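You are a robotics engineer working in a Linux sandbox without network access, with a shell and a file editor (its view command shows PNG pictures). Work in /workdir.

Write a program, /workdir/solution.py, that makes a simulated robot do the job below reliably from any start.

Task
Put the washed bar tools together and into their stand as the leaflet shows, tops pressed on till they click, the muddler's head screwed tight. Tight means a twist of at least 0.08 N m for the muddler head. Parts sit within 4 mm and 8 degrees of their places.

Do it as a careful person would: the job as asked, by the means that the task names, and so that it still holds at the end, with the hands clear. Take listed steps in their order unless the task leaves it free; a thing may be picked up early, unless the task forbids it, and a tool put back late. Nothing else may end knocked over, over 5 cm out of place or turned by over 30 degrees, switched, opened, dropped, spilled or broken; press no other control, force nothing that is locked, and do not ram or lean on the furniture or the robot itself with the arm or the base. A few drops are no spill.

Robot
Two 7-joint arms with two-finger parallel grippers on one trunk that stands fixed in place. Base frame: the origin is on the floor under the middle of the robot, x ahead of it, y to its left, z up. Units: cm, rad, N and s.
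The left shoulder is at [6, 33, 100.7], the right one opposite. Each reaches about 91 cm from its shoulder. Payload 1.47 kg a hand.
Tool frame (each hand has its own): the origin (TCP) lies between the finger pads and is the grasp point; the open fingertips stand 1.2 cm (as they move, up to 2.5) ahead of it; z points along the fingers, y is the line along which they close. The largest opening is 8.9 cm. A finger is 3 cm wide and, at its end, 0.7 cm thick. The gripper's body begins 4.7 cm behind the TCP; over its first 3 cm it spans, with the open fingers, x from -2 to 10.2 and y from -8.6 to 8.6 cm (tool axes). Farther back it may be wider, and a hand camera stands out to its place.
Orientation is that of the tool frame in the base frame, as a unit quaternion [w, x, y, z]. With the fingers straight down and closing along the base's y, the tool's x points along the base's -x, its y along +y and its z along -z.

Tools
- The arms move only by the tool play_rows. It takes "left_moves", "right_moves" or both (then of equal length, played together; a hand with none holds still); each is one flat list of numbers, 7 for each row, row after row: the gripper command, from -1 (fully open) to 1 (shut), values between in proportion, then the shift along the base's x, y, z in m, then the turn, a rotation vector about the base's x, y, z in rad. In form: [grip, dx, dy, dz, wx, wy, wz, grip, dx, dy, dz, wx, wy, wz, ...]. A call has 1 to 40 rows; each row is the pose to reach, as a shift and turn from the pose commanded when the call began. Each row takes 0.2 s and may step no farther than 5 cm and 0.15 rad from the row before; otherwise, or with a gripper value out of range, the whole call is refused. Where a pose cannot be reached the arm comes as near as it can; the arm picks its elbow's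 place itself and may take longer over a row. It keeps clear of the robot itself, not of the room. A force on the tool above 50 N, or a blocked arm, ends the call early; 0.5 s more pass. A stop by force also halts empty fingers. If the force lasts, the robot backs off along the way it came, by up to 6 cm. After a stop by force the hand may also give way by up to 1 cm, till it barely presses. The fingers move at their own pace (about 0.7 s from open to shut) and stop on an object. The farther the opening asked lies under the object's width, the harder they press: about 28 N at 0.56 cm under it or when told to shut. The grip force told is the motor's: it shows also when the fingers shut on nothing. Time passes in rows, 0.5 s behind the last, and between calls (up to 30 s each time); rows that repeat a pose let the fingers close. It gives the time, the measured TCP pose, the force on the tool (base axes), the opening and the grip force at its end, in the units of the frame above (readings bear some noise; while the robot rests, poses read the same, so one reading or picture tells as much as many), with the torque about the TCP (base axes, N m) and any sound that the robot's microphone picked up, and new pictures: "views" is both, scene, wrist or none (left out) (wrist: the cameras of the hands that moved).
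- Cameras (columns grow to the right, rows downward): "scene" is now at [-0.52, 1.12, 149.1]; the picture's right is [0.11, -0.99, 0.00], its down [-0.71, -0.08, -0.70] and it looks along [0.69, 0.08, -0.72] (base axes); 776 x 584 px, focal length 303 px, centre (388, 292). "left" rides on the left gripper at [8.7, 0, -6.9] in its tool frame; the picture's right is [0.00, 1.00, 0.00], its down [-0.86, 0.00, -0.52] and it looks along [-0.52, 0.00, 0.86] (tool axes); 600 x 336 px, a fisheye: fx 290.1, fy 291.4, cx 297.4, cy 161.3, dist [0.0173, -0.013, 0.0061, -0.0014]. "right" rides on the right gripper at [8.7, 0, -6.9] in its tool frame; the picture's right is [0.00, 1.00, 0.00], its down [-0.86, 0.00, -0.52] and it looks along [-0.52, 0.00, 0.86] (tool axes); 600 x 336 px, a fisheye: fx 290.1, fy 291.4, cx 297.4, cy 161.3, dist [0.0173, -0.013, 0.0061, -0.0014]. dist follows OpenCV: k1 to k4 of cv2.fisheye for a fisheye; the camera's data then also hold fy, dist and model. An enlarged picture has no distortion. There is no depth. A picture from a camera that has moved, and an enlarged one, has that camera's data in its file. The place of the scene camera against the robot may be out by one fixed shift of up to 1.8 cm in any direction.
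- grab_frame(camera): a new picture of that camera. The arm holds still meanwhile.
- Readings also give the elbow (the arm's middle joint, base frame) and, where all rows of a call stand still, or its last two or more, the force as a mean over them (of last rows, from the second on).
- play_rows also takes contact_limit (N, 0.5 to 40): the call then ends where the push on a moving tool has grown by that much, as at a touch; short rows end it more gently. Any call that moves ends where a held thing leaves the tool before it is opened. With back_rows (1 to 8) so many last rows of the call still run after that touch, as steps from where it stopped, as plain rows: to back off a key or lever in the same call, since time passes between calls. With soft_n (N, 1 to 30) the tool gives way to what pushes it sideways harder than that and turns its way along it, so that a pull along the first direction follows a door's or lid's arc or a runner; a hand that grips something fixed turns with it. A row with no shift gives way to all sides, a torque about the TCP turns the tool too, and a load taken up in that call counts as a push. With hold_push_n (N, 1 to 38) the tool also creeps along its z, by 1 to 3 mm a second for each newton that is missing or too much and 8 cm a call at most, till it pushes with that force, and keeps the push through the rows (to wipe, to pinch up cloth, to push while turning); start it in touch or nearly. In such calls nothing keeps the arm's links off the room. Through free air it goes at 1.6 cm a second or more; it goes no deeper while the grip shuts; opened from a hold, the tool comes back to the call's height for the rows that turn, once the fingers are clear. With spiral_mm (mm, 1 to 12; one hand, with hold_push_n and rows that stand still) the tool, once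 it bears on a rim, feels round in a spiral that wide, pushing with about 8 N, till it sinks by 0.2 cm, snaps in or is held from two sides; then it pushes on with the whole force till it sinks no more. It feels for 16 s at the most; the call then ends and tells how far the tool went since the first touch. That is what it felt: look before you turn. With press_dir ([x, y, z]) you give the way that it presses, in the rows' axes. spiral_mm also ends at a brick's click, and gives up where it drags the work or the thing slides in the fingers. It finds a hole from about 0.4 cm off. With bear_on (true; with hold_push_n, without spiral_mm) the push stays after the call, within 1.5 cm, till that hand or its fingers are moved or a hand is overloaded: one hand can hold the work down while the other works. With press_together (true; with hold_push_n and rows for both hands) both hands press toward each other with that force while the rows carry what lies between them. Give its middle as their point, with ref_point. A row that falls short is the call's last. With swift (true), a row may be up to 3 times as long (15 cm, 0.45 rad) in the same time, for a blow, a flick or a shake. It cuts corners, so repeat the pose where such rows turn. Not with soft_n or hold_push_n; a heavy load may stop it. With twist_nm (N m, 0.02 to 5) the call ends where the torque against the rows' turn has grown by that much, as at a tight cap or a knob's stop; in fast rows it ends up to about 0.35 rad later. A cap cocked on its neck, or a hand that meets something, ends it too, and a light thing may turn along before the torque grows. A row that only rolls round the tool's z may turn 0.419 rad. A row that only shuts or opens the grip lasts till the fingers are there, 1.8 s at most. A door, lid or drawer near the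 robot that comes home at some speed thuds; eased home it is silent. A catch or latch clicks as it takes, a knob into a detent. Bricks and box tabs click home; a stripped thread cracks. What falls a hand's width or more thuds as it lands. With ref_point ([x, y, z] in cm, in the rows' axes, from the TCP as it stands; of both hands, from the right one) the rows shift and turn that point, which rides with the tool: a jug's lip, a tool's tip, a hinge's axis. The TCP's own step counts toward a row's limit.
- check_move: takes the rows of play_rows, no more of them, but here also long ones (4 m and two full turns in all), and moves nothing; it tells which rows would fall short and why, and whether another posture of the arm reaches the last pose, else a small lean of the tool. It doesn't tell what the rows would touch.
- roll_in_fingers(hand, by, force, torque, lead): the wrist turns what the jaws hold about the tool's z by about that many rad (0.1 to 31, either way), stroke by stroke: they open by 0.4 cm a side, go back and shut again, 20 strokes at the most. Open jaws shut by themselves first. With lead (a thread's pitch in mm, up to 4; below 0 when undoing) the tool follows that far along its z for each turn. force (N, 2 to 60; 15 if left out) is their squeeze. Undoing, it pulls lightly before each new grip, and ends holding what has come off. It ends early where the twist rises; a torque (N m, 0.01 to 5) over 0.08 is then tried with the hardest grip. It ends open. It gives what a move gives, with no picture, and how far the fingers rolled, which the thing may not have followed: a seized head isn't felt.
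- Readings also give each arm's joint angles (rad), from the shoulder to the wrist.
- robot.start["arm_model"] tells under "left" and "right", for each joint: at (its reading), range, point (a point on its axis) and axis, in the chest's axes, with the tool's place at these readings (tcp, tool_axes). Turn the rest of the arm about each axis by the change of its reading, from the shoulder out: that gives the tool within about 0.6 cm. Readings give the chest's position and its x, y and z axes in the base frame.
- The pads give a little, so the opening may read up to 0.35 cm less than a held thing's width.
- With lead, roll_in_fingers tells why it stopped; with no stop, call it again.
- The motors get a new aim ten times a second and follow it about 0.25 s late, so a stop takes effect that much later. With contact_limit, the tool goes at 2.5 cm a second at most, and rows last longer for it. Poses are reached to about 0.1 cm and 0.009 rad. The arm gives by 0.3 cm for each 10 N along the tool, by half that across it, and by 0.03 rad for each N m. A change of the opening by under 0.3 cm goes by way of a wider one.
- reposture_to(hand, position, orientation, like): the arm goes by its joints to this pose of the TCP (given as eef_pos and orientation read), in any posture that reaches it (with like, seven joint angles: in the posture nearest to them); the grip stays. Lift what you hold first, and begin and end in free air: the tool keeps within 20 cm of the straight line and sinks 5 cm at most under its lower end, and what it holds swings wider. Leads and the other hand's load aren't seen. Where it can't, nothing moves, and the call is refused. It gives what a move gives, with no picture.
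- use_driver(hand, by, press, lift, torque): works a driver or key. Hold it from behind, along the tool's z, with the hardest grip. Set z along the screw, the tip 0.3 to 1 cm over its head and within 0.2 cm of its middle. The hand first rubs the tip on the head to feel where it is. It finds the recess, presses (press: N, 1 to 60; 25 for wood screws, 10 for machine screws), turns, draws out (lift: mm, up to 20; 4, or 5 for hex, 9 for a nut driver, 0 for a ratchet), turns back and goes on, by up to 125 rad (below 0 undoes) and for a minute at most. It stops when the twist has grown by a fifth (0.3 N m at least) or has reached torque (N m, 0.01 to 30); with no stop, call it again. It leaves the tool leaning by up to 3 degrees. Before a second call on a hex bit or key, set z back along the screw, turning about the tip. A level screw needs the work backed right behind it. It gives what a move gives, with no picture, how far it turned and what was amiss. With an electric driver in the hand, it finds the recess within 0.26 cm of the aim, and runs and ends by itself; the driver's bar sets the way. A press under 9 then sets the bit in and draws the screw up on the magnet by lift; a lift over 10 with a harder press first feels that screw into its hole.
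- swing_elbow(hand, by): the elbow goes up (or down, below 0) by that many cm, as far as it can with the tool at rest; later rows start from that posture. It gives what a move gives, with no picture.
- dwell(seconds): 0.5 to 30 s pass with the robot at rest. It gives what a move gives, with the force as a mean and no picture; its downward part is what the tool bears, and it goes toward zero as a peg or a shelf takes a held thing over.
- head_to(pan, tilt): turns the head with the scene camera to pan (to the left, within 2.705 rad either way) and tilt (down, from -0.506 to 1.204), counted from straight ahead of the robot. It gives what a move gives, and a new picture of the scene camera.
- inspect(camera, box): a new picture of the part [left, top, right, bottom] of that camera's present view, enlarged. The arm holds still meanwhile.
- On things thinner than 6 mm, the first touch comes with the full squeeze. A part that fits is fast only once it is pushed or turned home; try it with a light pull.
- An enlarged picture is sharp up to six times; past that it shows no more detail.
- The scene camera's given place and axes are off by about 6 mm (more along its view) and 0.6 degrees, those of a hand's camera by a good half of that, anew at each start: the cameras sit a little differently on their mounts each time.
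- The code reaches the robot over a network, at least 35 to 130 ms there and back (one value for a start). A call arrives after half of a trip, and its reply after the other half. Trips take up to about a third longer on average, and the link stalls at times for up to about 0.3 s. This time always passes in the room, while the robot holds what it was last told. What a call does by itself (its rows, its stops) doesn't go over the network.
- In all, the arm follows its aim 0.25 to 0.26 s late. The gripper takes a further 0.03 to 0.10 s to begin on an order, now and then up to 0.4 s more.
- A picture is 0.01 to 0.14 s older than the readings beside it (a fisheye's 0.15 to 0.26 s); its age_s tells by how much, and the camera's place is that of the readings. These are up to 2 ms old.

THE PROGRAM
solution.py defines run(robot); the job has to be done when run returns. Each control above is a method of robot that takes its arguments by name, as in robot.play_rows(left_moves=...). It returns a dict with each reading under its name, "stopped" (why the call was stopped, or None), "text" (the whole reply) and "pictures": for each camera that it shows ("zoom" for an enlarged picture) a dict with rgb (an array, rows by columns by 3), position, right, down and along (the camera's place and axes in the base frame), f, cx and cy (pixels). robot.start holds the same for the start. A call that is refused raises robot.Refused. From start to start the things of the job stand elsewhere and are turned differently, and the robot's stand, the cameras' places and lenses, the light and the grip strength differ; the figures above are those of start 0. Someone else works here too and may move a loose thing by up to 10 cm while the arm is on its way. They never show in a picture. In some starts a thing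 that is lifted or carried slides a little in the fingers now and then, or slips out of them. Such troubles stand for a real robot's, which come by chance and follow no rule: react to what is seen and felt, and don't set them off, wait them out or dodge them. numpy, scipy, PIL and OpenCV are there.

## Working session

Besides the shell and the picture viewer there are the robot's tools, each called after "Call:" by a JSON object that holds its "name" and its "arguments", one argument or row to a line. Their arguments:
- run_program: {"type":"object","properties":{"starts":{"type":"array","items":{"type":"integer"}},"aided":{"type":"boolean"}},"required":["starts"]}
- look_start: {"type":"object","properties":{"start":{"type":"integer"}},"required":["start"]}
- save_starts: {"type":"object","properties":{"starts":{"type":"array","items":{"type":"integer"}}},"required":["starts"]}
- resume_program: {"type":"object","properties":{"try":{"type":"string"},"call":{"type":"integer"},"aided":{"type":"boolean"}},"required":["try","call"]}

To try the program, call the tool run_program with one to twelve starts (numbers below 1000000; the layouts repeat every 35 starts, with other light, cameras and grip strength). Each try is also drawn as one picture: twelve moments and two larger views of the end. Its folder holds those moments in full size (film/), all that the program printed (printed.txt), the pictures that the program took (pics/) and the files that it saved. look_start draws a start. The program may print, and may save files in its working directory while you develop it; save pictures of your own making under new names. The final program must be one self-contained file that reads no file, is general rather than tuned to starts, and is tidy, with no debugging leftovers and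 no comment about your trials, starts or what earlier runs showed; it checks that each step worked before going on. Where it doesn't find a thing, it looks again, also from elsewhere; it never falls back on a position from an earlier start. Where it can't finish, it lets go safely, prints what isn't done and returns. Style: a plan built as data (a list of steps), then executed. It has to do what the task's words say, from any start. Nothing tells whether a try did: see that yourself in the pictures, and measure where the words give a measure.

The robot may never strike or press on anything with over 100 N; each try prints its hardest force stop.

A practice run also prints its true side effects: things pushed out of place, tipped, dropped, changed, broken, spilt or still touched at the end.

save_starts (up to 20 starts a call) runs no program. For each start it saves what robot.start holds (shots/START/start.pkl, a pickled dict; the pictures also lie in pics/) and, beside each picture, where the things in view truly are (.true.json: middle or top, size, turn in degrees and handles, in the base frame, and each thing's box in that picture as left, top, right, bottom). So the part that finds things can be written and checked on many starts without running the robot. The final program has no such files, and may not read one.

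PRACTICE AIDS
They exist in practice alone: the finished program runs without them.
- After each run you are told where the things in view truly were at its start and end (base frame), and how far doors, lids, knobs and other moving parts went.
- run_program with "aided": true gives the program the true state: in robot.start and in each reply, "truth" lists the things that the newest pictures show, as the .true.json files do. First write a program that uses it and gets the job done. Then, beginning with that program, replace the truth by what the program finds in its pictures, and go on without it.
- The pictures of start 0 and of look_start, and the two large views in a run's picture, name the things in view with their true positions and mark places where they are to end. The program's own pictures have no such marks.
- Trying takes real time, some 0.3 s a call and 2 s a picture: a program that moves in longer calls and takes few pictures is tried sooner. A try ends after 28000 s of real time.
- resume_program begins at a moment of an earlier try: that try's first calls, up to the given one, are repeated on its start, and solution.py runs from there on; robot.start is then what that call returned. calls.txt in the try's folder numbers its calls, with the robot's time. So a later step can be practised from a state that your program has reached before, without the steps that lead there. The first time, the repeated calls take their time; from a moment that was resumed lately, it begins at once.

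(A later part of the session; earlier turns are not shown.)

```bash
cd /workdir/dev; wc -l src/*.py; cat src/p1_geometry.py src/p2_arm.py
```

```text
   192 src/p1_geometry.py
   242 src/p2_arm.py
   277 src/p3_shapes.py
   440 src/p4_vision.py
   387 src/p5_world.py
   443 src/p6_planner.py
   556 src/p7_job.py
    73 src/p8_plan.py
  2610 total
"""Assemble the bar tool set in its stand, in the order of the leaflet.

Lengths are in cm and angles in degrees unless a name says otherwise. Every
part is found by fitting the edges of its known shape to the pictures.
"""
import contextlib
import functools
import itertools
from collections import namedtuple

import cv2
import numpy as np
from scipy.spatial import cKDTree
from scipy.spatial.transform import Rotation

# --------------------------------------------------------------------------
# Geometry
# --------------------------------------------------------------------------

UP = np.array([0.0, 0.0, 1.0])


class Trouble(Exception):
    """A step did not go as planned; the message says what was seen or felt."""


class Blocked(Trouble):
    """An arm did not get to where it was sent."""


class Stuck(Trouble):
    """There is no way to do a step as things stand."""


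def norm(v):
    return np.sqrt(np.einsum('...i,...i', v, v))


def unit(v):
    return v / (norm(v)[..., None] + 1e-12)


def level(v):
    return np.asarray(v) * [1, 1, 0]


def turn(rotvec):
    """Rotation matrix of a rotation vector (rad)."""
    return cv2.Rodrigues(np.asarray(rotvec, float))[0]


def rotvec(matrix):
    return Rotation.from_matrix(matrix).as_rotvec()


def about_z(degrees):
    return turn([0, 0, np.radians(degrees)])


def about_y(degrees):
    return turn([0, np.radians(degrees), 0])


def bearing(v):
    return np.degrees(np.arctan2(v[1], v[0]))


def wrapped(degrees, period=360):
    return (degrees + period / 2) % period - period / 2


def fan(step, count):
    """Angles to both sides of 0, smallest first."""
    return sorted(range(-count * step, count * step + 1, step), key=abs)


class Pose:
    """A position p and a rotation matrix R."""

    def __init__(self, p=(0, 0, 0), R=None):
        self.p = np.array(p, float)
        self.R = np.eye(3) if R is None else R

    def __matmul__(self, other):
        return Pose(self.apply(other.p), self.R @ other.R)

    def __add__(self, shift):
        return Pose(self.p + shift, self.R)

    def inverse(self):
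        R = np.linalg.inv(self.R)
        return Pose(-R @ self.p, R)

    def apply(self, points):
        return np.asarray(points) @ self.R.T + self.p

    def local(self, points):
        return (np.asarray(points) - self.p) @ self.R

    def at_height(self, z):
        return Pose([self.p[0], self.p[1], z], self.R)

    def turned(self, R, centre):
        return Pose(centre + R @ (self.p - centre), R @ self.R)

    @property
    def axis(self):
        return self.R[:, 2]

    @property
    def tilt(self):
        return np.degrees(np.arccos(np.clip(self.R[2, 2], -1, 1)))

    @property
    def yaw(self):
        return bearing(self.R[:, 1]) - 90


def askew(pose):
    return 15 < pose.tilt < 165


def spun(pose, degrees):
    return pose @ Pose(R=about_z(degrees))


def line(a, b, step, turn_step=0.13):
    """Poses from a (left out) to b, at most step cm and turn_step rad apart."""
    w = rotvec(b.R @ a.R.T)
    n = int(max(1, np.ceil(norm(b.p - a.p) / step), np.ceil(norm(w) / turn_step)))
    return [Pose(a.p + (b.p - a.p) * i / n, turn(w * i / n) @ a.R) for i in range(1, n + 1)]


def polyline(poses, step, turn_step=0.13):
    return [p for a, b in zip(poses, poses[1:]) for p in line(a, b, step, turn_step)]


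def attitude(heading, pitch):
    """Tool axes: fingers leaning from straight down toward heading, camera on top."""
    return about_z(heading) @ about_y(-pitch) @ np.diag([1.0, -1.0, -1.0])


class Boxes:
    """A rigid set of boxes, each given as (centre, axes, half sizes)."""

    def __init__(self, boxes):
        self.centres, self.axes, self.halves = (np.array(x, float) for x in zip(*boxes))
        self._rows = self.axes.transpose(2, 0, 1).copy()
        self._origins, self._halves = (self._rows * self.centres).sum(2)[..., None], self.halves.T[..., None]

    def _local(self, points):
        """The points' coordinates by axis, box and point."""
        return self._rows @ points.T - self._origins

    def distance(self, points):
        """Signed distance from each point to the nearest box."""
        d = np.abs(self._local(points)) - self._halves
        return (np.sqrt((np.maximum(d, 0) ** 2).sum(0)) + np.minimum(d.max(0), 0)).min(0)

    def hides(self, points, eye, margin=0.0):
        """Which points have a box between them and the eye; the eye's own housing does not count."""
        start, end, half = self._local(points), self._local(eye[None]), self._halves + margin
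        a, b = (-half - start) / (end - start + 1e-9), (half - start) / (end - start + 1e-9)
        crossed = np.maximum(np.minimum(a, b).max(0), 0) < np.minimum(np.maximum(a, b).min(0), 1)
        return (crossed & (np.abs(end) > half + 1).any(0)).any(0)

    def bounds(self):
        return self.skin.min(0), self.skin.max(0)

    def skin(self):
        points = []
        for centre, axes, half in zip(self.centres, self.axes, self.halves):
            grid = np.stack(np.meshgrid(*[np.linspace(-h, h, int(1.5 * h) + 2) for h in half]), -1)
            grid = grid.reshape(-1, 3)
            points.append(centre + grid[(np.abs(grid) > half - 1e-6).any(1)] @ axes.T)
        return np.vstack(points)


def box(low, high):
    low, high = np.array(low, float), np.array(high, float)
    return (low + high) / 2, np.eye(3), (high - low) / 2


def bar(a, b, half_width, half_thickness, across=(1.0, 0.0, 0.0)):
    a, b = np.array(a, float), np.array(b, float)
    along = unit(b - a)
    across = unit(across - (along @ across) * along)
    axes = np.column_stack([across, np.cross(along, across), along])
    return (a + b) / 2, axes, (half_width, half_thickness, norm(b - a) / 2)


# --------------------------------------------------------------------------
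# Arms and grippers
# --------------------------------------------------------------------------

FULL_GAP = 8.9
FINGER_HALF_WIDTH = 1.5
EASY_POSTURE = np.array([0.0, -0.2, 0.0, 1.9, 0.0, 1.0, 0.0])
LEVEL_POSTURE = np.array([-0.08, 0.72, 0.66, 1.9, -2.8, 0.9, 2.6])
GAPS = (0, 1, 2.2, 4.5, 6.7, 8.9)


def fingertip(gap):
    """How far the fingertips stand ahead of the TCP."""
    return np.interp(gap, GAPS, (2.45, 2.55, 2.55, 2.45, 2.0, 1.2))


@functools.lru_cache(64)
def gripper(gap):
    """The gripper's shape in the tool frame: fingers, their links, body, camera and wrist."""
    tip, y = fingertip(gap), gap / 2
    link_y = np.interp(gap, GAPS, (5.1, 5.6, 6.2, 7.2, 7.9, 8.6))
    link_z = np.interp(gap, GAPS, (-3.7, -3.9, -4.1, -4.6, -5.6, -6.9))
    boxes = [box([-2.3, -5.1, -8], [2.3, 5.1, -4.7]), box([-3.7, -5.1, -16], [3.7, 5.1, -8]),
             box([-5.8, -1.6, -12.2], [-3, 1.6, -8.1]), box([-3.8, -3.8, -29], [3.8, 5.5, -16]),
             box([7.4, -1.7, -10], [11.1, 1.7, -6.4]), bar([3.7, 0, -12.5], [9.2, 0, -9], 1.2, 1, (0, 1, 0))]
    for s in (1, -1):
        boxes += [bar([0, s * (y + 0.45), tip], [0, s * (y + 0.45), tip - 2], FINGER_HALF_WIDTH, 0.45),
                  bar([0, s * (y + 0.75), tip - 2], [0, s * (y + 0.75), tip - 5], FINGER_HALF_WIDTH, 0.75),
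                  bar([0, s * (y + 1), tip - 4.5], [0, s * (link_y - 0.3), link_z - 0.3], 0.9, 0.6),
                  bar([0, s * (link_y - 0.6), link_z], [0, s * 4.3, -9.5], 0.9, 0.6)]
    return Boxes(boxes)


class Kinematics:
    """One arm's joints, and how they follow the tool."""

    def __init__(self, model, chest):
        self.zero = np.array(model['at'])
        self.low, self.high = np.array(model['range']).T
        self.points = chest.apply(model['point'])
        self.axes = unit(np.array(model['axis'])) @ chest.R.T
        self.tool = chest @ Pose(model['tcp'], np.array(model['tool_axes']).T)
        self.shoulder = self.points[0]

    def forward(self, q):
        """The tool's pose, and a point on and the direction of each joint's axis."""
        R, t = np.eye(3), np.zeros(3)
        points, axes = np.empty((7, 3)), np.empty((7, 3))
        for i, (point, axis, angle) in enumerate(zip(self.points, self.axes, q - self.zero)):
            points[i], axes[i] = R @ point + t, R @ axis
            R = R @ turn(axis * angle)
            t = points[i] - R @ point
        return Pose(t, R) @ self.tool, points, axes

    def solve(self, pose, q, rounds=60):
        """The joint angles nearest to q that give the pose, or None."""
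        for _ in range(rounds):
            tool, points, axes = self.forward(q)
            error = np.r_[(pose.p - tool.p) / 30, rotvec(pose.R @ tool.R.T)]
            if norm(error) < 2e-3:
                return q
            J = np.vstack([np.cross(axes, tool.p - points).T / 30, axes.T])
            dq = J.T @ np.linalg.solve(J @ J.T + 1e-3 * np.eye(6), error)
            q = np.clip(q + dq * min(1, 0.3 / np.abs(dq).max()), self.low, self.high)
        return None

    def limbs(self, q):
        """The shape of the arm from the shoulder to the wrist, whose motor stands out to one side."""
        tool, points, axes = self.forward(q)
        shoulder, elbow, wrist = points[[1, 3, 5]]
        return Boxes([bar(shoulder, elbow, 5.5, 5.5, axes[3]), bar(elbow, wrist, 5.5, 5.5, axes[3]),
                      bar(wrist, tool.apply([0, 0, -24]), 5.5, 5.5, axes[5]),
                      bar(wrist, wrist + 9.5 * axes[5], 4.8, 4.8, axes[4])])

    def easy(self, q):
        """Whether a posture keeps off the joints' stops and off full stretch."""
        return (q > self.low + 0.08).all() and (q < self.high - 0.08).all() and q[3] > 0.62

    def follow(self, q, poses):
        """The postures along a row of poses, or None where the arm cannot follow smoothly."""
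        postures = []
        for pose in poses:
            new = self.solve(pose, q, 8)
            if new is None or not self.easy(new) or np.abs(new - q).max() > 0.6:
                return None
            q = new
            postures.append(q)
        return postures


class Link:
    """The connection to the robot; keeps its newest readings and what it heard."""

    def __init__(self, robot):
        self.robot = robot
        self.readings = robot.start
        self.sounds = []

    def call(self, name, **arguments):
        try:
            reply = getattr(self.robot, name)(**arguments)
        except self.robot.Refused as refusal:
            raise Blocked(f'{name} was refused: {refusal}') from None
        if 'left_eef_pos' in reply:
            self.readings = reply
        for text in reply['text'].splitlines():
            if text.startswith('heard:'):
                self.sounds += text[6:].replace(',', ' ').split()
        return reply


class Hand:
    """One arm with its gripper and its load, whose pose in the tool frame is hold, and was first_hold when taken."""

    def __init__(self, link, name):
        start = link.readings
        self.link, self.name = link, name
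        self.side = 1 if name == 'left' else -1
        chest = Pose(start['chest position'], np.array(start['chest axes']).T)
        self.arm = Kinematics(start['arm_model'][name], chest)
        self.aim, self.opening = self.pose, FULL_GAP
        self.load, self.hold, self.first_hold, self.load_width = None, None, None, 0
        self.way_out, self.free_opening, self.origin = None, FULL_GAP, None

    def reading(self, what):
        return np.array(self.link.readings[f'{self.name}_{what}'], float)

    @property
    def pose(self):
        w, x, y, z = self.reading('orientation')
        return Pose(self.reading('eef_pos'), Rotation.from_quat([x, y, z, w]).as_matrix())

    @property
    def gap(self):
        return round(float(self.reading('finger_gap')), 2)

    @property
    def joints(self):
        return self.reading('joint angles')

    def heading_to(self, point):
        return bearing(point - self.arm.shoulder)

    def pinch(self, pose):
        """The point of a part's axis that is nearest to the middle of the pads."""
        return pose.apply(pose.local(self.pose.apply([0, 0, 1.5]))[2] * UP)

    def take(self, thing):
        """Note that the fingers hold the thing, and have brought its axis midway between them."""
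        tool, pose = self.pose, thing.pose
        closing, pinch = tool.R[:, 1], self.pinch(pose)
        pose = pose.turned(turn(np.cross(closing, pose.axis) * (closing @ pose.axis)), pinch)
        thing.pose = pose + closing * (closing @ (tool.p - pinch))
        self.load, self.load_width = thing, self.gap
        self.hold = self.first_hold = tool.inverse() @ thing.pose

    def _mind_load(self, stopped):
        thing = self.load
        if thing:
            thing.pose = self.pose @ self.hold
            if self.gap < 0.45 * self.load_width or 'left the tool' in (stopped or ''):
                self.load = None
                thing.lose(astray=True)
                raise Trouble(f'the {thing.name} left the fingers')

    def play(self, poses, opening=None, **options):
        """Pass through the poses, one a row. Returns why it stopped, or None."""
        if opening is not None:
            self.opening = min(opening, FULL_GAP)
        stopped = None
        while poses and not stopped:
            batch, poses = poses[:40], poses[40:]
            rows = [np.r_[1 - 2 * self.opening / FULL_GAP, (pose.p - self.aim.p) / 100,
                          rotvec(pose.R @ self.aim.R.T)] for pose in batch]
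            stopped = self.link.call('play_rows', **{f'{self.name}_moves': np.ravel(rows).tolist()},
                                     **options)['stopped']
            self.aim = self.pose if stopped or 'hold_push_n' in options else batch[-1]
            self._mind_load(stopped)
        return stopped

    def _arrive(self, pose, stopped=None):
        miss = norm(self.pose.p - pose.p)
        if miss > 0.6:
            self.aim = self.pose
        if stopped or miss > 2.0:
            raise Blocked(f'the {self.name} hand stopped: {stopped or "it fell short"}')

    def _touch(self, rows, force):
        stopped = self.play(rows, contact_limit=force)
        if stopped and 'as much as was asked' not in stopped:
            raise Blocked(f'the {self.name} hand stopped: {stopped}')
        if 'leant on' in self.link.readings['text']:
            raise Blocked(f'the {self.name} arm touched something')
        return bool(stopped)

    def move(self, *poses, opening=None):
        """Go through free air by straight lines, and check that the tool got there."""
        rows = []
        for a, b in zip([self.aim, *poses], poses):
            rows += rows[-1:] + line(a, b, 2.5 if self.load else 4.0)
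        self._arrive(poses[-1], self.play(rows, opening))

    def carry(self, *poses):
        """Take the load gently along straight lines; False if it touched something, and has backed off."""
        rows = [self.aim, *polyline([self.aim, *poses], 2.0)]
        if self._touch(rows[1:], 4):
            self.move(rows[max(0, np.argmin([norm(row.p - self.pose.p) for row in rows]) - 1)])
            return False
        self._arrive(poses[-1])
        return True

    def rise(self, z):
        """Go up to a height, or as near to it as the arm gets."""
        if self.aim.p[2] < z:
            self.play(line(self.aim, self.aim.at_height(z), 4.0))
            self.aim = self.pose

    def feel(self, shift, force, step):
        """Go slowly by a shift; True if something was touched on the way."""
        return self._touch(line(self.aim, self.aim + shift, step), force)

    def grip(self, opening):
        self.play([self.aim], opening)

    def trim(self, tip, goal, tolerance=0.05):
        """Take up the joints' play: bring tip (tool frame) to goal."""
        for _ in range(4):
            error = goal - self.pose.apply(tip)
            if norm(error * [1, 1, 0.25]) < tolerance:
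                return
            self.move(self.aim + error * max(0.65, 1 - 0.1 / norm(error)))

    def swing(self, pose, posture):
        """Go to a pose by the joints, ending in the given posture."""
        x, y, z, w = Rotation.from_matrix(pose.R).as_quat()
        stopped = self.link.call('reposture_to', hand=self.name, position=pose.p.tolist(),
                                 orientation=[w, x, y, z], like=list(posture))['stopped']
        self.aim = self.pose if stopped else pose
        self._mind_load(stopped)
        if stopped:
            raise Blocked(f'the {self.name} hand stopped: {stopped}')
```

```bash
cd /workdir/dev; cat src/p6_planner.py
```

```text
# --------------------------------------------------------------------------
# Planning grips and paths that touch nothing else
# --------------------------------------------------------------------------

# For each kind: heights of the fingers' lowest corner over its foot, and leans of the tool, best first.
GRIPS = {
    'body': ((5.5, 6.5, 7.6), (30, 20, 40)), 'top': ((3.85,), (25, 15, 35)), 'cap': ((0.5,), (25, 15, 35)),
    'bottle': ((7.7,), (30, 20, 40)), 'pourer': ((1.55,), (20, 28, 12, 36)), 'handle': ((9, 10.4), (30, 20, 40)),
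    'head': ((0.7,), (22, 30, 14, 38)), 'reamer': ((7.3,), (30, 20, 40)), 'large thimble': ((4, 4.8), (30, 20, 40)),
    'small thimble': ((3.6,), (30, 20, 40)), 'pick': ((6.7, 5.9), (33, 25, 40, 17)),
    'stirrer': ((9.4, 8), (33, 25, 40)), 'julep': ((3.8,), (46, 54, 60)),
}
# Boxes in the stand's frame that are taken to be full of other things.
BEYOND_WORK_AREA = Boxes([box([-23, 44, -5], [40, 99, 4]), box([-23, -99, -5], [40, -46, 4]),
                          box([17, -99, -5], [40, -39, 32]), box([31, -99, -5], [60, 99, 60])])
# Heights on the handle and leans of the tool for holding it while its head is screwed on.
HOLDS = ((7.6, 88), (8.4, 88), (6.8, 82))
ROOMY, AMPLE, FAIR, TIGHT, SNUG = 1.6, 1.2, 0.7, 0.45, 0.3
CRUISE = 97.0
LIFT, SLIDE = 3.0, 1.6
# For parts that are hard to get at: leans of the tool against the axis, and depths of the axis between the fingers.
ODD_PITCHES = (65, 55, 75, 45, 82, 90, 30, 15, 105, 120, 135)
ODD_DEPTHS = (1.7, 1.3, 0.9, 0.6, 0.4, 0.25, 0.12, 0, -0.15, -0.3)

Grip = namedtuple('Grip', 'tool width merit', defaults=[0])
Way = namedtuple('Way', 'hand tool hover opening posture room merit arc', defaults=[0])
Transfer = namedtuple('Transfer', 'grip pick place goal')


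def corner_grip(shape, height, pitch):
    """A grip on the part's flanks, as the tool's pose in the part's frame and the width held."""
    R = attitude(0, pitch)
    span = height + np.linspace(0.1, min(4.5, 3 / np.sin(np.radians(pitch))), 20)
    width = round(2 * float(shape.radius_at(span).max()), 2)
    return Grip(Pose([-0.4, 0, height] - R @ [-FINGER_HALF_WIDTH, 0, fingertip(width)], R), width)


def cross_grip(shape, height, pitch, depth):
    """A grip across the part, whose axis passes that deep between the fingers; its merit is the length pinched."""
    R, heights = attitude(0, pitch), np.arange(0.05, shape.z[-1], 0.1)
    x, _, z = Pose(height * UP + depth * R[:, 2], R).local(heights[:, None] * UP).T
    margins = np.minimum(FINGER_HALF_WIDTH - np.abs(x), np.minimum(-z, z + 4))
    radii = shape.radius_at(heights) * (margins > 0)
    width = round(2 * float(radii.max()), 2)
    pinched = np.clip(margins[radii > radii.max() - 0.1] / np.clip(width / 2, 0.3, 0.8), 0, 1).sum() / 10
    return Grip(Pose(height * UP - R @ [0, 0, fingertip(width) - depth], R), width, min(pinched, 1.5))


def from_side(grip, degrees):
    return grip._replace(tool=Pose(R=about_z(degrees)) @ grip.tool)


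def grips(thing):
    """The usual grips on a thing, best first; for one with a blade, also from several sides."""
    plain = [corner_grip(thing.shape, height, pitch) for height, pitch in itertools.product(*GRIPS[thing.kind])]
    return [from_side(grip, side) for grip in plain for side in (fan(6, 11) if thing.shape.blade else [0])]


@functools.cache
def odd_grips(shape):
    """For each lean and height the grips across a part, deepest first, that hold it well and meet no wider part."""
    flanks = np.vstack([shape.skin + 0.2 * UP, shape.skin - 0.2 * UP])
    heights = np.arange(0.25 * shape.length, shape.z[-1] + 1.6, max(0.4, shape.length / 13))
    families = [[cross_grip(shape, height, pitch, depth) for depth in ODD_DEPTHS]
                for pitch, height in itertools.product(ODD_PITCHES, heights)]
    return [[grip._replace(merit=grip.merit - 0.06 * norm(grip.tool.apply([0, 0, 1.5]) - shape.centre))
             for grip in family if grip.merit > 0.55
             and clearance(flanks, grip.tool, round(grip.width + 0.2, 1), 0.3) > 0] for family in families]


def underside(pose):
    """The side of a tilted part that faces down."""
    return bearing(-pose.R[2])


def lowest(tool, gap):
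    return (gripper(gap).skin @ tool.R[2]).min() + tool.p[2]


def at_cruise(tool, gap):
    """The pose, lifted if need be till the gripper is above all loose things."""
    return tool + max(0, CRUISE - lowest(tool, gap)) * UP


def parked(hand):
    return Pose([38, hand.side * 48, 114], attitude(-hand.side * 10, 30))


def is_parked(hand):
    return norm(hand.aim.p - parked(hand).p) < 1


def clearance(points, tool, gap, limit=ROOMY):
    """The distance from the gripper to the nearest of the points, up to the limit."""
    shape, (x, y, z) = gripper(gap), tool.R.T @ points.T - (tool.p @ tool.R)[:, None]
    low, high = shape.bounds[0] - limit, shape.bounds[1] + limit
    near = (z > low[2]) & (z < high[2]) & (y > low[1]) & (y < high[1]) & (x > low[0]) & (x < high[0])
    return shape.distance(np.c_[x[near], y[near], z[near]]).min(initial=limit)


def ways_of(plan):
    return [way for way in plan or () if isinstance(way, Way)]


def least_room(plan):
    return min((way.room for way in ways_of(plan)), default=0)


def sweep_of(way):
    """What the gripper and the arm pass through on a way, as (pose, boxes)."""
    tools = [way.tool, *polyline([way.tool, way.hover, at_cruise(way.hover, way.opening)], 1.5)]
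    arm = way.hand.arm
    postures = arm.follow(way.posture, tools) or [way.posture]
    return [(tool, gripper(way.opening)) for tool in tools] + [(Pose(), arm.limbs(q)) for q in postures]


def is_swept(cloud, sweep, margin):
    return any(boxes.distance(pose.local(cloud)).min() < margin for pose, boxes in sweep)


def arm_clouds(hand, tool, gap, posture):
    return [tool.apply(gripper(gap).skin), hand.arm.limbs(posture).skin]


def ease(transfer):
    """How good an odd transfer is: a good pinch, room at both ends, and a tool that does not end up level."""
    grip, pick, place, _ = transfer
    return grip.merit + pick.merit + min(pick.room, 0.8) + min(place.room, 0.8) - 2 * max(place.tool.axis[2], -0.45)


def paths_between(hand, start, goal, floor, low):
    """Paths from over start to over goal at rising heights, straight or round a bend, where low ones climb."""
    roll = np.diff([wrapped(pose.yaw + 180 - hand.heading_to(pose.p)) for pose in (start, goal)])[0]
    swing, across = rotvec(start.R.T @ about_z(-roll) @ goal.R), np.cross(UP, unit(level(goal.p - start.p)))

    def corner(a, b, share):
        return Pose(a.p + share * (b.p - a.p), about_z(share * roll) @ start.R @ turn(share * swing))

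    for rise in range(int(123 - floor)):
        a, b = (pose.at_height(max(floor + rise, pose.p[2])) for pose in (start, goal))
        for pull in (0, 7, 14):
            yield [a, corner(a, b, 0.5) + [-pull, 0, 0], b] if pull or abs(roll) > 90 else [a, b]
        if low and rise in (0, 4, 8):
            for share, aside in itertools.product((0.25, 0.45, 0.6, 0.75), fan(4, 3)):
                bend = corner(a, b, share) + aside * across
                yield [a, bend.at_height(a.p[2]), bend.at_height(b.p[2]), b]


class Space:
    """Everything that a hand must keep clear of, and by how much; the fingers may come close to their part's host."""

    def __init__(self, world, *ignored, host=None, extra=(), least=TIGHT):
        things = world.known(*ignored)
        self.stand, self.least = world.stand.pose, least
        self.host = host.cloud() if host else np.zeros((0, 3))
        self.blocks = [thing for thing in things if isinstance(thing.shape, Block)]
        clouds = [thing.cloud() for thing in things if thing not in self.blocks and thing is not host]
        clouds += [thing.pose.apply(thing.shape.skin + 2 * thing.shape.skin_normals)
                   for thing in things if thing.kind in ('carafe', 'kettle')]
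        self.points = np.vstack([*clouds, *extra, np.zeros((1, 3))])
        self.tree = cKDTree(self.points)

    def over_surfaces(self, points):
        """How far each point is from the counter and the blocks."""
        return np.min([points[:, 2] - COUNTER,
                       *(block.shape.solid.distance(block.pose.local(points)) for block in self.blocks)], 0)

    def room(self, tool, gap, limit=ROOMY):
        """The gripper's clearance, up to the limit; the fingertips may all but touch a support."""
        shape = gripper(gap)
        skin = tool.apply(shape.skin)
        low = skin[:, 2] < COUNTER + 7
        surfaces = self.over_surfaces(skin[low])
        surfaces[(shape.skin[low, 2] > -1) & (surfaces > 0.12)] += AMPLE
        beyond = BEYOND_WORK_AREA.distance(self.stand.local(skin[::9])) + TIGHT
        return min(clearance(self.points, tool, gap, limit), surfaces.min(initial=limit), beyond.min())

    def room_for_part(self, shape, pose, limit=ROOMY):
        return min(self.tree.query(pose.apply(shape.skin[::2]), distance_upper_bound=limit)[0].min(), limit)

    def room_for_arm(self, hand, posture):
        limbs = hand.arm.limbs(posture)
        over_counter = limbs.skin[self.stand.local(limbs.skin)[:, 0] > WORK_AREA[0][0] - 2]
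        return min(limbs.distance(self.points[::3]).min(), over_counter[:, 2].min(initial=np.inf) - COUNTER)


class Planner:
    """Plans grips and paths; a pose of the tool at which a grip has failed is used again only for want of another."""

    def __init__(self, world):
        self.world, self.failed = world, []

    def posture(self, hand, tool):
        """An easy posture for a pose of the tool, or None."""
        seeds = [EASY_POSTURE + [-np.radians(hand.heading_to(tool.p)), 0, 0, 0, 0, 0, roll] for roll in (0, 2, -2)]
        if tool.axis[2] > -0.3:
            seeds = [LEVEL_POSTURE * [hand.side, 1, hand.side, 1, hand.side, 1, hand.side]]
        elif tool.R[2, 0] > 0.15 and tool.axis[0] > 0:
            seeds = seeds[:1]
        for seed in seeds:
            q = hand.arm.solve(tool, seed, 30)
            if q is not None and hand.arm.easy(q):
                return q
        return None

    def way(self, hand, thing, pose, grip, space, lift):
        """The roomiest way for the hand to come to, or leave, a grip on the thing at this pose, or None."""
        tool = pose @ grip.tool
        room = min(space.room(tool + z * UP, grip.width) for z in np.linspace(0, lift, int(lift / 1.7) + 2))
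        if any(norm(tool.p - other.p) < 0.6 and np.trace(tool.R.T @ other.R) > 2.95 for other in self.failed):
            room = min(room, TIGHT + 0.01)
        fits = room >= space.least and clearance(space.host, tool, grip.width, 0.3) > 0.12
        posture = self.posture(hand, tool) if fits else None
        if posture is None or space.room_for_arm(hand, posture) < 1:
            return None
        cloud, ahead = np.vstack([pose.apply(thing.shape.skin), space.host]), unit(level(tool.axis))
        back = (cloud @ ahead).min() - (tool.apply([FINGER_HALF_WIDTH, 0, 2.55]) @ ahead) - 1.2
        exits = [UP * (cloud[:, 2].max() + 1.2 - lowest(tool, grip.width))] if tool.axis[2] < -0.3 else []
        if tool.axis @ ahead > 0.3:
            exits += [tool.axis * back / (tool.axis @ ahead), ahead * back]
        strain = 0.12 * (np.abs(posture - EASY_POSTURE)[[2, 4, 6]].sum() + 2 * max(0, 1.1 - posture[3]))
        strain += 0.3 * (abs(posture[5]) < 0.12)
        best = None
        for rank, (shift, slack) in enumerate(itertools.product(exits, (1.8, 1.2))):
            opening, hover, free = min(round(grip.width + slack, 2), FULL_GAP), tool + shift, room
            needed = max(space.least, best.merit + strain + 0.05 * rank if best else 0)
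            for p in [tool, *polyline([tool, hover, hover + 3 * UP], 1.3)]:
                if free >= needed:
                    free = min(free, space.room(p, opening)) if clearance(cloud, p, opening, 0.3) >= 0.2 else 0
            if free >= needed and hand.arm.follow(posture, polyline([tool, hover, at_cruise(hover, opening) + UP], 3)):
                best = Way(hand, tool, hover, opening, posture, free, free - 0.05 * rank - strain)
        return best

    def best_way(self, hand, thing, pose, grip, space, lift, heading=None):
        """The best way to a grip, or None; a round part may be taken from any side."""
        wanted = about_z(hand.heading_to(pose.p) if heading is None else heading) @ [1, 0, -3]
        natural = (underside(pose) if askew(pose) else bearing(wanted @ pose.R)) - bearing(grip.tool.axis)
        spins = [180 * round(natural / 180)] if thing.shape.blade else natural + np.array(fan(15, 6))
        poses = [spun(pose, spin) for spin in spins]
        bounds = [space.room(p @ grip.tool, min(round(grip.width + 1.2, 2), FULL_GAP)) for p in poses]
        best = None
        for bound, pose in sorted(zip(bounds, poses), key=lambda pair: -round(pair[0], 1)):
            if bound < space.least or (best and best.room > bound - 0.15):
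                break
            way = self.way(hand, thing, pose, grip, space, lift)
            if way and (not best or way.merit > best.merit):
                best = way
        return best

    def space_around(self, thing, ignored):
        """The space in which a thing is to be picked up."""
        host = self.world.goal(thing).host
        on_host = host and host.pose and norm(level(thing.middle - host.middle)) < 2
        return Space(self.world, thing, *ignored, host=host if on_host else None)

    def can_carry(self, thing, transfer, space):
        grip, pick, place, goal = transfer
        start, end = pick.tool + (self.world.sunk(thing) + LIFT) * UP, place.tool + (goal.depth + LIFT) * UP
        return self.route(pick.hand, start, pick.posture, end, grip.width, space, (thing.shape, grip.tool.inverse()))[0]

    def transfer(self, thing, goal, ignored=()):
        """The best hand, usual grip and ways to take a standing thing and bring it to the goal, or None."""
        if thing.pose.tilt > 15:
            return None
        here, there = self.space_around(thing, ignored), Space(self.world, thing, *ignored, host=goal.host)
        whole, lift = Space(self.world, thing, *ignored), self.world.sunk(thing) + LIFT
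        best, best_merit, choice = None, -np.inf, grips(thing)
        hands = sorted(self.world.hands, key=lambda hand: -hand.side * (thing.pose.p[1] + goal.pose.p[1]))
        for (h, hand), (g, grip) in itertools.product(enumerate(hands), enumerate(choice)):
            place = self.best_way(hand, thing, goal.pose, grip, there, goal.depth + LIFT)
            pick = place and self.best_way(hand, thing, thing.pose, grip, here, lift)
            if not pick:
                continue
            merit = min(pick.merit, place.merit) + 0.2 * (pick.merit + place.merit) - 0.2 * g / len(choice) - 0.05 * h
            if merit > best_merit and self.can_carry(thing, Transfer(grip, pick, place, goal), whole):
                best, best_merit = Transfer(grip, pick, place, goal), merit
                if min(pick.room, place.room) >= AMPLE:
                    break
        return best

    def odd_picks(self, thing, space):
        """For each hand, lean and height, a grip that it can get on a thing and the way to it."""
        pose, lift = thing.pose, self.world.sunk(thing) + LIFT
        sides = underside(pose) + np.array(fan(15, 3)) if askew(pose) else range(0, 360, 15)
        for family in odd_grips(thing.shape):
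            options = []
            for side in sides:
                for grip in (from_side(grip, side) for grip in family):
                    room = space.room(pose @ grip.tool, min(round(grip.width + 1.2, 2), FULL_GAP))
                    if room >= TIGHT:
                        options.append((min(room, AMPLE) + grip.merit - abs((pose @ grip.tool).R[2, 1]), grip))
                    if room >= AMPLE:
                        break
            for hand in self.world.hands:
                outward = 0.6 * unit(level(pose.p - hand.arm.shoulder)) @ pose.R
                ranked = sorted(options, key=lambda option: -option[0] - outward @ option[1].tool.axis)[:7]
                ways = ((grip, self.way(hand, thing, pose, grip, space, lift)) for _, grip in ranked)
                yield from itertools.islice(((grip, way) for grip, way in ways if way), 1)

    def stopovers(self, thing):
        """Places to set a part down so as to take it anew: seated, standing, about to tip upright, or lying."""
        shape = thing.shape
        if thing.name in RACKED:
            seat = self.world.rack_seat(thing)
            if not self.world.collides(thing, seat.pose) and norm(seat.pose.p - thing.pose.p) > 1:
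                yield seat
        tilts = [0] * (thing.name in LOOSE) + [22] * bool(shape.length < 2.3 * shape.r[1]) + [90]
        for tilt in tilts:
            for heading in fan(50, 1) if tilt else [0]:
                R = about_z(heading) @ about_y(tilt)
                resting = Pose((shape.sag(R.T[2:])[0] + 0.2 * bool(tilt)) * UP - R @ shape.centre, R)
                yield from itertools.islice(self.free_spots(thing, resting), 3)

    def rescue(self, thing, goal, ignored=()):
        """A transfer for a part that no usual grip gets, to its goal or else to a stopover, or None."""
        whole = Space(self.world, thing, *ignored)
        picks = list(self.odd_picks(thing, self.space_around(thing, ignored)))
        for end in itertools.chain([goal], self.stopovers(thing)) if picks else ():
            there, drop = Space(self.world, thing, *ignored, host=end.host), end.depth + LIFT
            transfers = [Transfer(grip, pick, self.best_way(pick.hand, thing, end.pose, grip, there, drop), end)
                         for grip, pick in picks]
            for transfer in sorted((t for t in transfers if t.place), key=lambda t: -ease(t))[:8]:
                if self.can_carry(thing, transfer, whole):
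                    return transfer
        return None

    def delivery(self, hand, goal, heading):
        """The way to the goal for a load as it really sits in the fingers, and the path to above it, if it has one."""
        thing, grip, drop = hand.load, Grip(hand.hold.inverse(), hand.gap), goal.depth + LIFT
        space, whole, ways = Space(self.world, thing, host=goal.host, least=SNUG), Space(self.world, thing), []
        for way in filter(None, (self.best_way(hand, thing, goal.pose, grip, space, drop, heading + by)
                                 for by in fan(30, 1))):
            path, _ = self.route(hand, hand.aim, hand.joints, way.tool + drop * UP, grip.width, whole,
                                 (thing.shape, hand.hold))
            if path:
                return way, path
            ways.append(way)
        if not ways:
            raise Blocked(f'the hand finds no room to set the {thing.name} down')
        return ways[0], None

    def free_spots(self, thing, resting=Pose(), sweep=()):
        """Places on the counter for a thing, well clear of all else and of an arm's sweep, best first."""
        space, (low, high), found = Space(self.world, thing), self.world.area(-4), []

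        def drawback(xy):
            """How far a place is from the thing and from the robot, and how near the counter's edge."""
            near_edge = max(0, low[0] + max(thing.shape.length, 9) + 1 - xy[0])
            return norm(xy - thing.pose.p[:2]) + 1.5 * norm(xy * [1, 0.5]) + 4 * near_edge

        for xy in sorted(lattice(low, high, 2), key=drawback):
            pose = resting + [*xy, COUNTER]
            cloud = pose.apply(thing.shape.skin[::2])
            if (all(norm(xy - other) > 7 for other in found) and cloud[:, 0].min() > low[0]
                    and space.room_for_part(thing.shape, pose, 4) >= 4
                    and all(block.shape.solid.distance(block.pose.local(cloud)).min() > 2.5 for block in space.blocks)
                    and not is_swept(cloud, sweep, 2.5)):
                found.append(xy)
                yield Goal(None, pose.p, 0, pose.R)

    def way_home(self, hand, start, posture, gap, extra=()):
        """A path for the empty hand up and back to where it can swing freely, and its posture there."""
        space = Space(self.world, extra=extra)
        for end in (parked(hand), Pose([self.world.stand.pose.p[0] - 14, hand.side * 28, 118], start.R)):
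            path, last = self.route(hand, start, posture, end, gap, space)
            if path:
                return path, last
        return None, None

    def approach(self, way, extra=()):
        """The path from the start of a way back to where the hand can swing freely, and its posture there."""
        hand = way.hand
        return self.way_home(hand, way.hover, hand.arm.solve(way.hover, way.posture), way.opening, extra)

    def screwing(self, head, handle, ignored=()):
        """Ways for one hand to hold the handle from the front and for the other to turn the head, or None."""
        best, best_merit = None, -np.inf
        space = Space(self.world, handle, head, *ignored)
        for holder, turner in itertools.permutations(self.world.hands):
            holds = [self.way(holder, handle, spun(handle.pose, heading - handle.pose.yaw),
                              cross_grip(handle.shape, height, pitch, 1.2), space, 0)
                     for (height, pitch), heading in itertools.product(HOLDS, fan(8, 4))]
            for hold in sorted(filter(None, holds), key=lambda way: -round(way.room, 1))[:6]:
                holding_arm = arm_clouds(holder, hold.tool, hold.opening, hold.posture)
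                stroke = self.stroke(turner, head, Space(self.world, head, *ignored, host=handle, extra=holding_arm))
                merit = stroke and min(hold.room, stroke.room) + stroke.arc / 100
                if stroke and merit > best_merit and self.approach(hold)[0] and self.approach(stroke, holding_arm)[0]:
                    best, best_merit = (hold, stroke), merit
                if best_merit > AMPLE + 0.7:
                    return best
        return best

    def stroke(self, hand, head, space):
        """The longest clockwise turn of the head that there is room for, or None."""
        best, best_merit = None, 0
        for grip in grips(head):
            start = None
            for heading in range(80, -81, -10):
                pose = spun(head.pose, heading - head.pose.yaw)
                tool = pose @ grip.tool
                free = min(space.room(tool + z * UP, grip.width + 1.2) for z in (0, -0.6))
                postures = start and free > 0.8 and hand.arm.follow(posture, [tool])
                if postures and angle < 90:
                    posture, angle, room = postures[-1], angle + 10, min(room, free)
                    if angle >= 40 and angle + 40 * room > best_merit:
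                        best, best_merit = start._replace(room=room, arc=angle), angle + 40 * room
                else:
                    start = free > 0.8 and self.way(hand, head, pose, grip, space, 0)
                    posture, angle, room = start and start.posture, 0, free
        return best

    def route(self, hand, start, posture, goal, gap, space, load=None):
        """The corners of a clear path that the arm can follow, and its last posture.

        A load, given as its shape and its pose in the tool frame, is kept low, but has room to slide a little.
        """
        def clear(tool):
            if not load:
                return space.room(tool, gap, 3) > 2.5
            shape, parts = load[0], [tool @ load[1] + -sag * UP for sag in (SLIDE, 0)]
            return (space.over_surfaces(parts[0].apply(shape.skin)).min() > 1.2 and space.room(tool, gap) > 1.5
                    and all(space.room_for_part(shape, part) > 1.2 for part in parts))

        def exposure(path):
            """How long, how high and how near the counter's edge the load travels."""
            points = np.array([pose.p for pose in (start, *path, goal)])
            middles = (points[1:] + points[:-1]) / 2
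            near_edge = np.maximum(0, self.world.area()[0][0] + 12 - middles[:, 0])
            return norm(np.diff(points, axis=0)) @ (3 + middles[:, 2] - points[:, 2].min() + 0.3 * near_edge)

        if load:
            paths = sorted(paths_between(hand, start, goal, min(start.p[2], goal.p[2]), low=True), key=exposure)
        else:
            floor = CRUISE + max(pose.p[2] - lowest(pose, gap) for pose in (start, goal))
            paths = paths_between(hand, start, goal, min(floor, 112), low=False)
        clear_paths = (path for path in paths if all(map(clear, path)) and all(map(clear, polyline(path, 1.5))))
        for path in itertools.islice(clear_paths, 12 if load else None):
            postures = hand.arm.follow(posture, polyline([start, *path, goal], 2.5))
            if postures and min(space.room_for_arm(hand, q) for q in postures[::3]) > 1:
                return [*path, goal], postures[-1]
        return None, None
```

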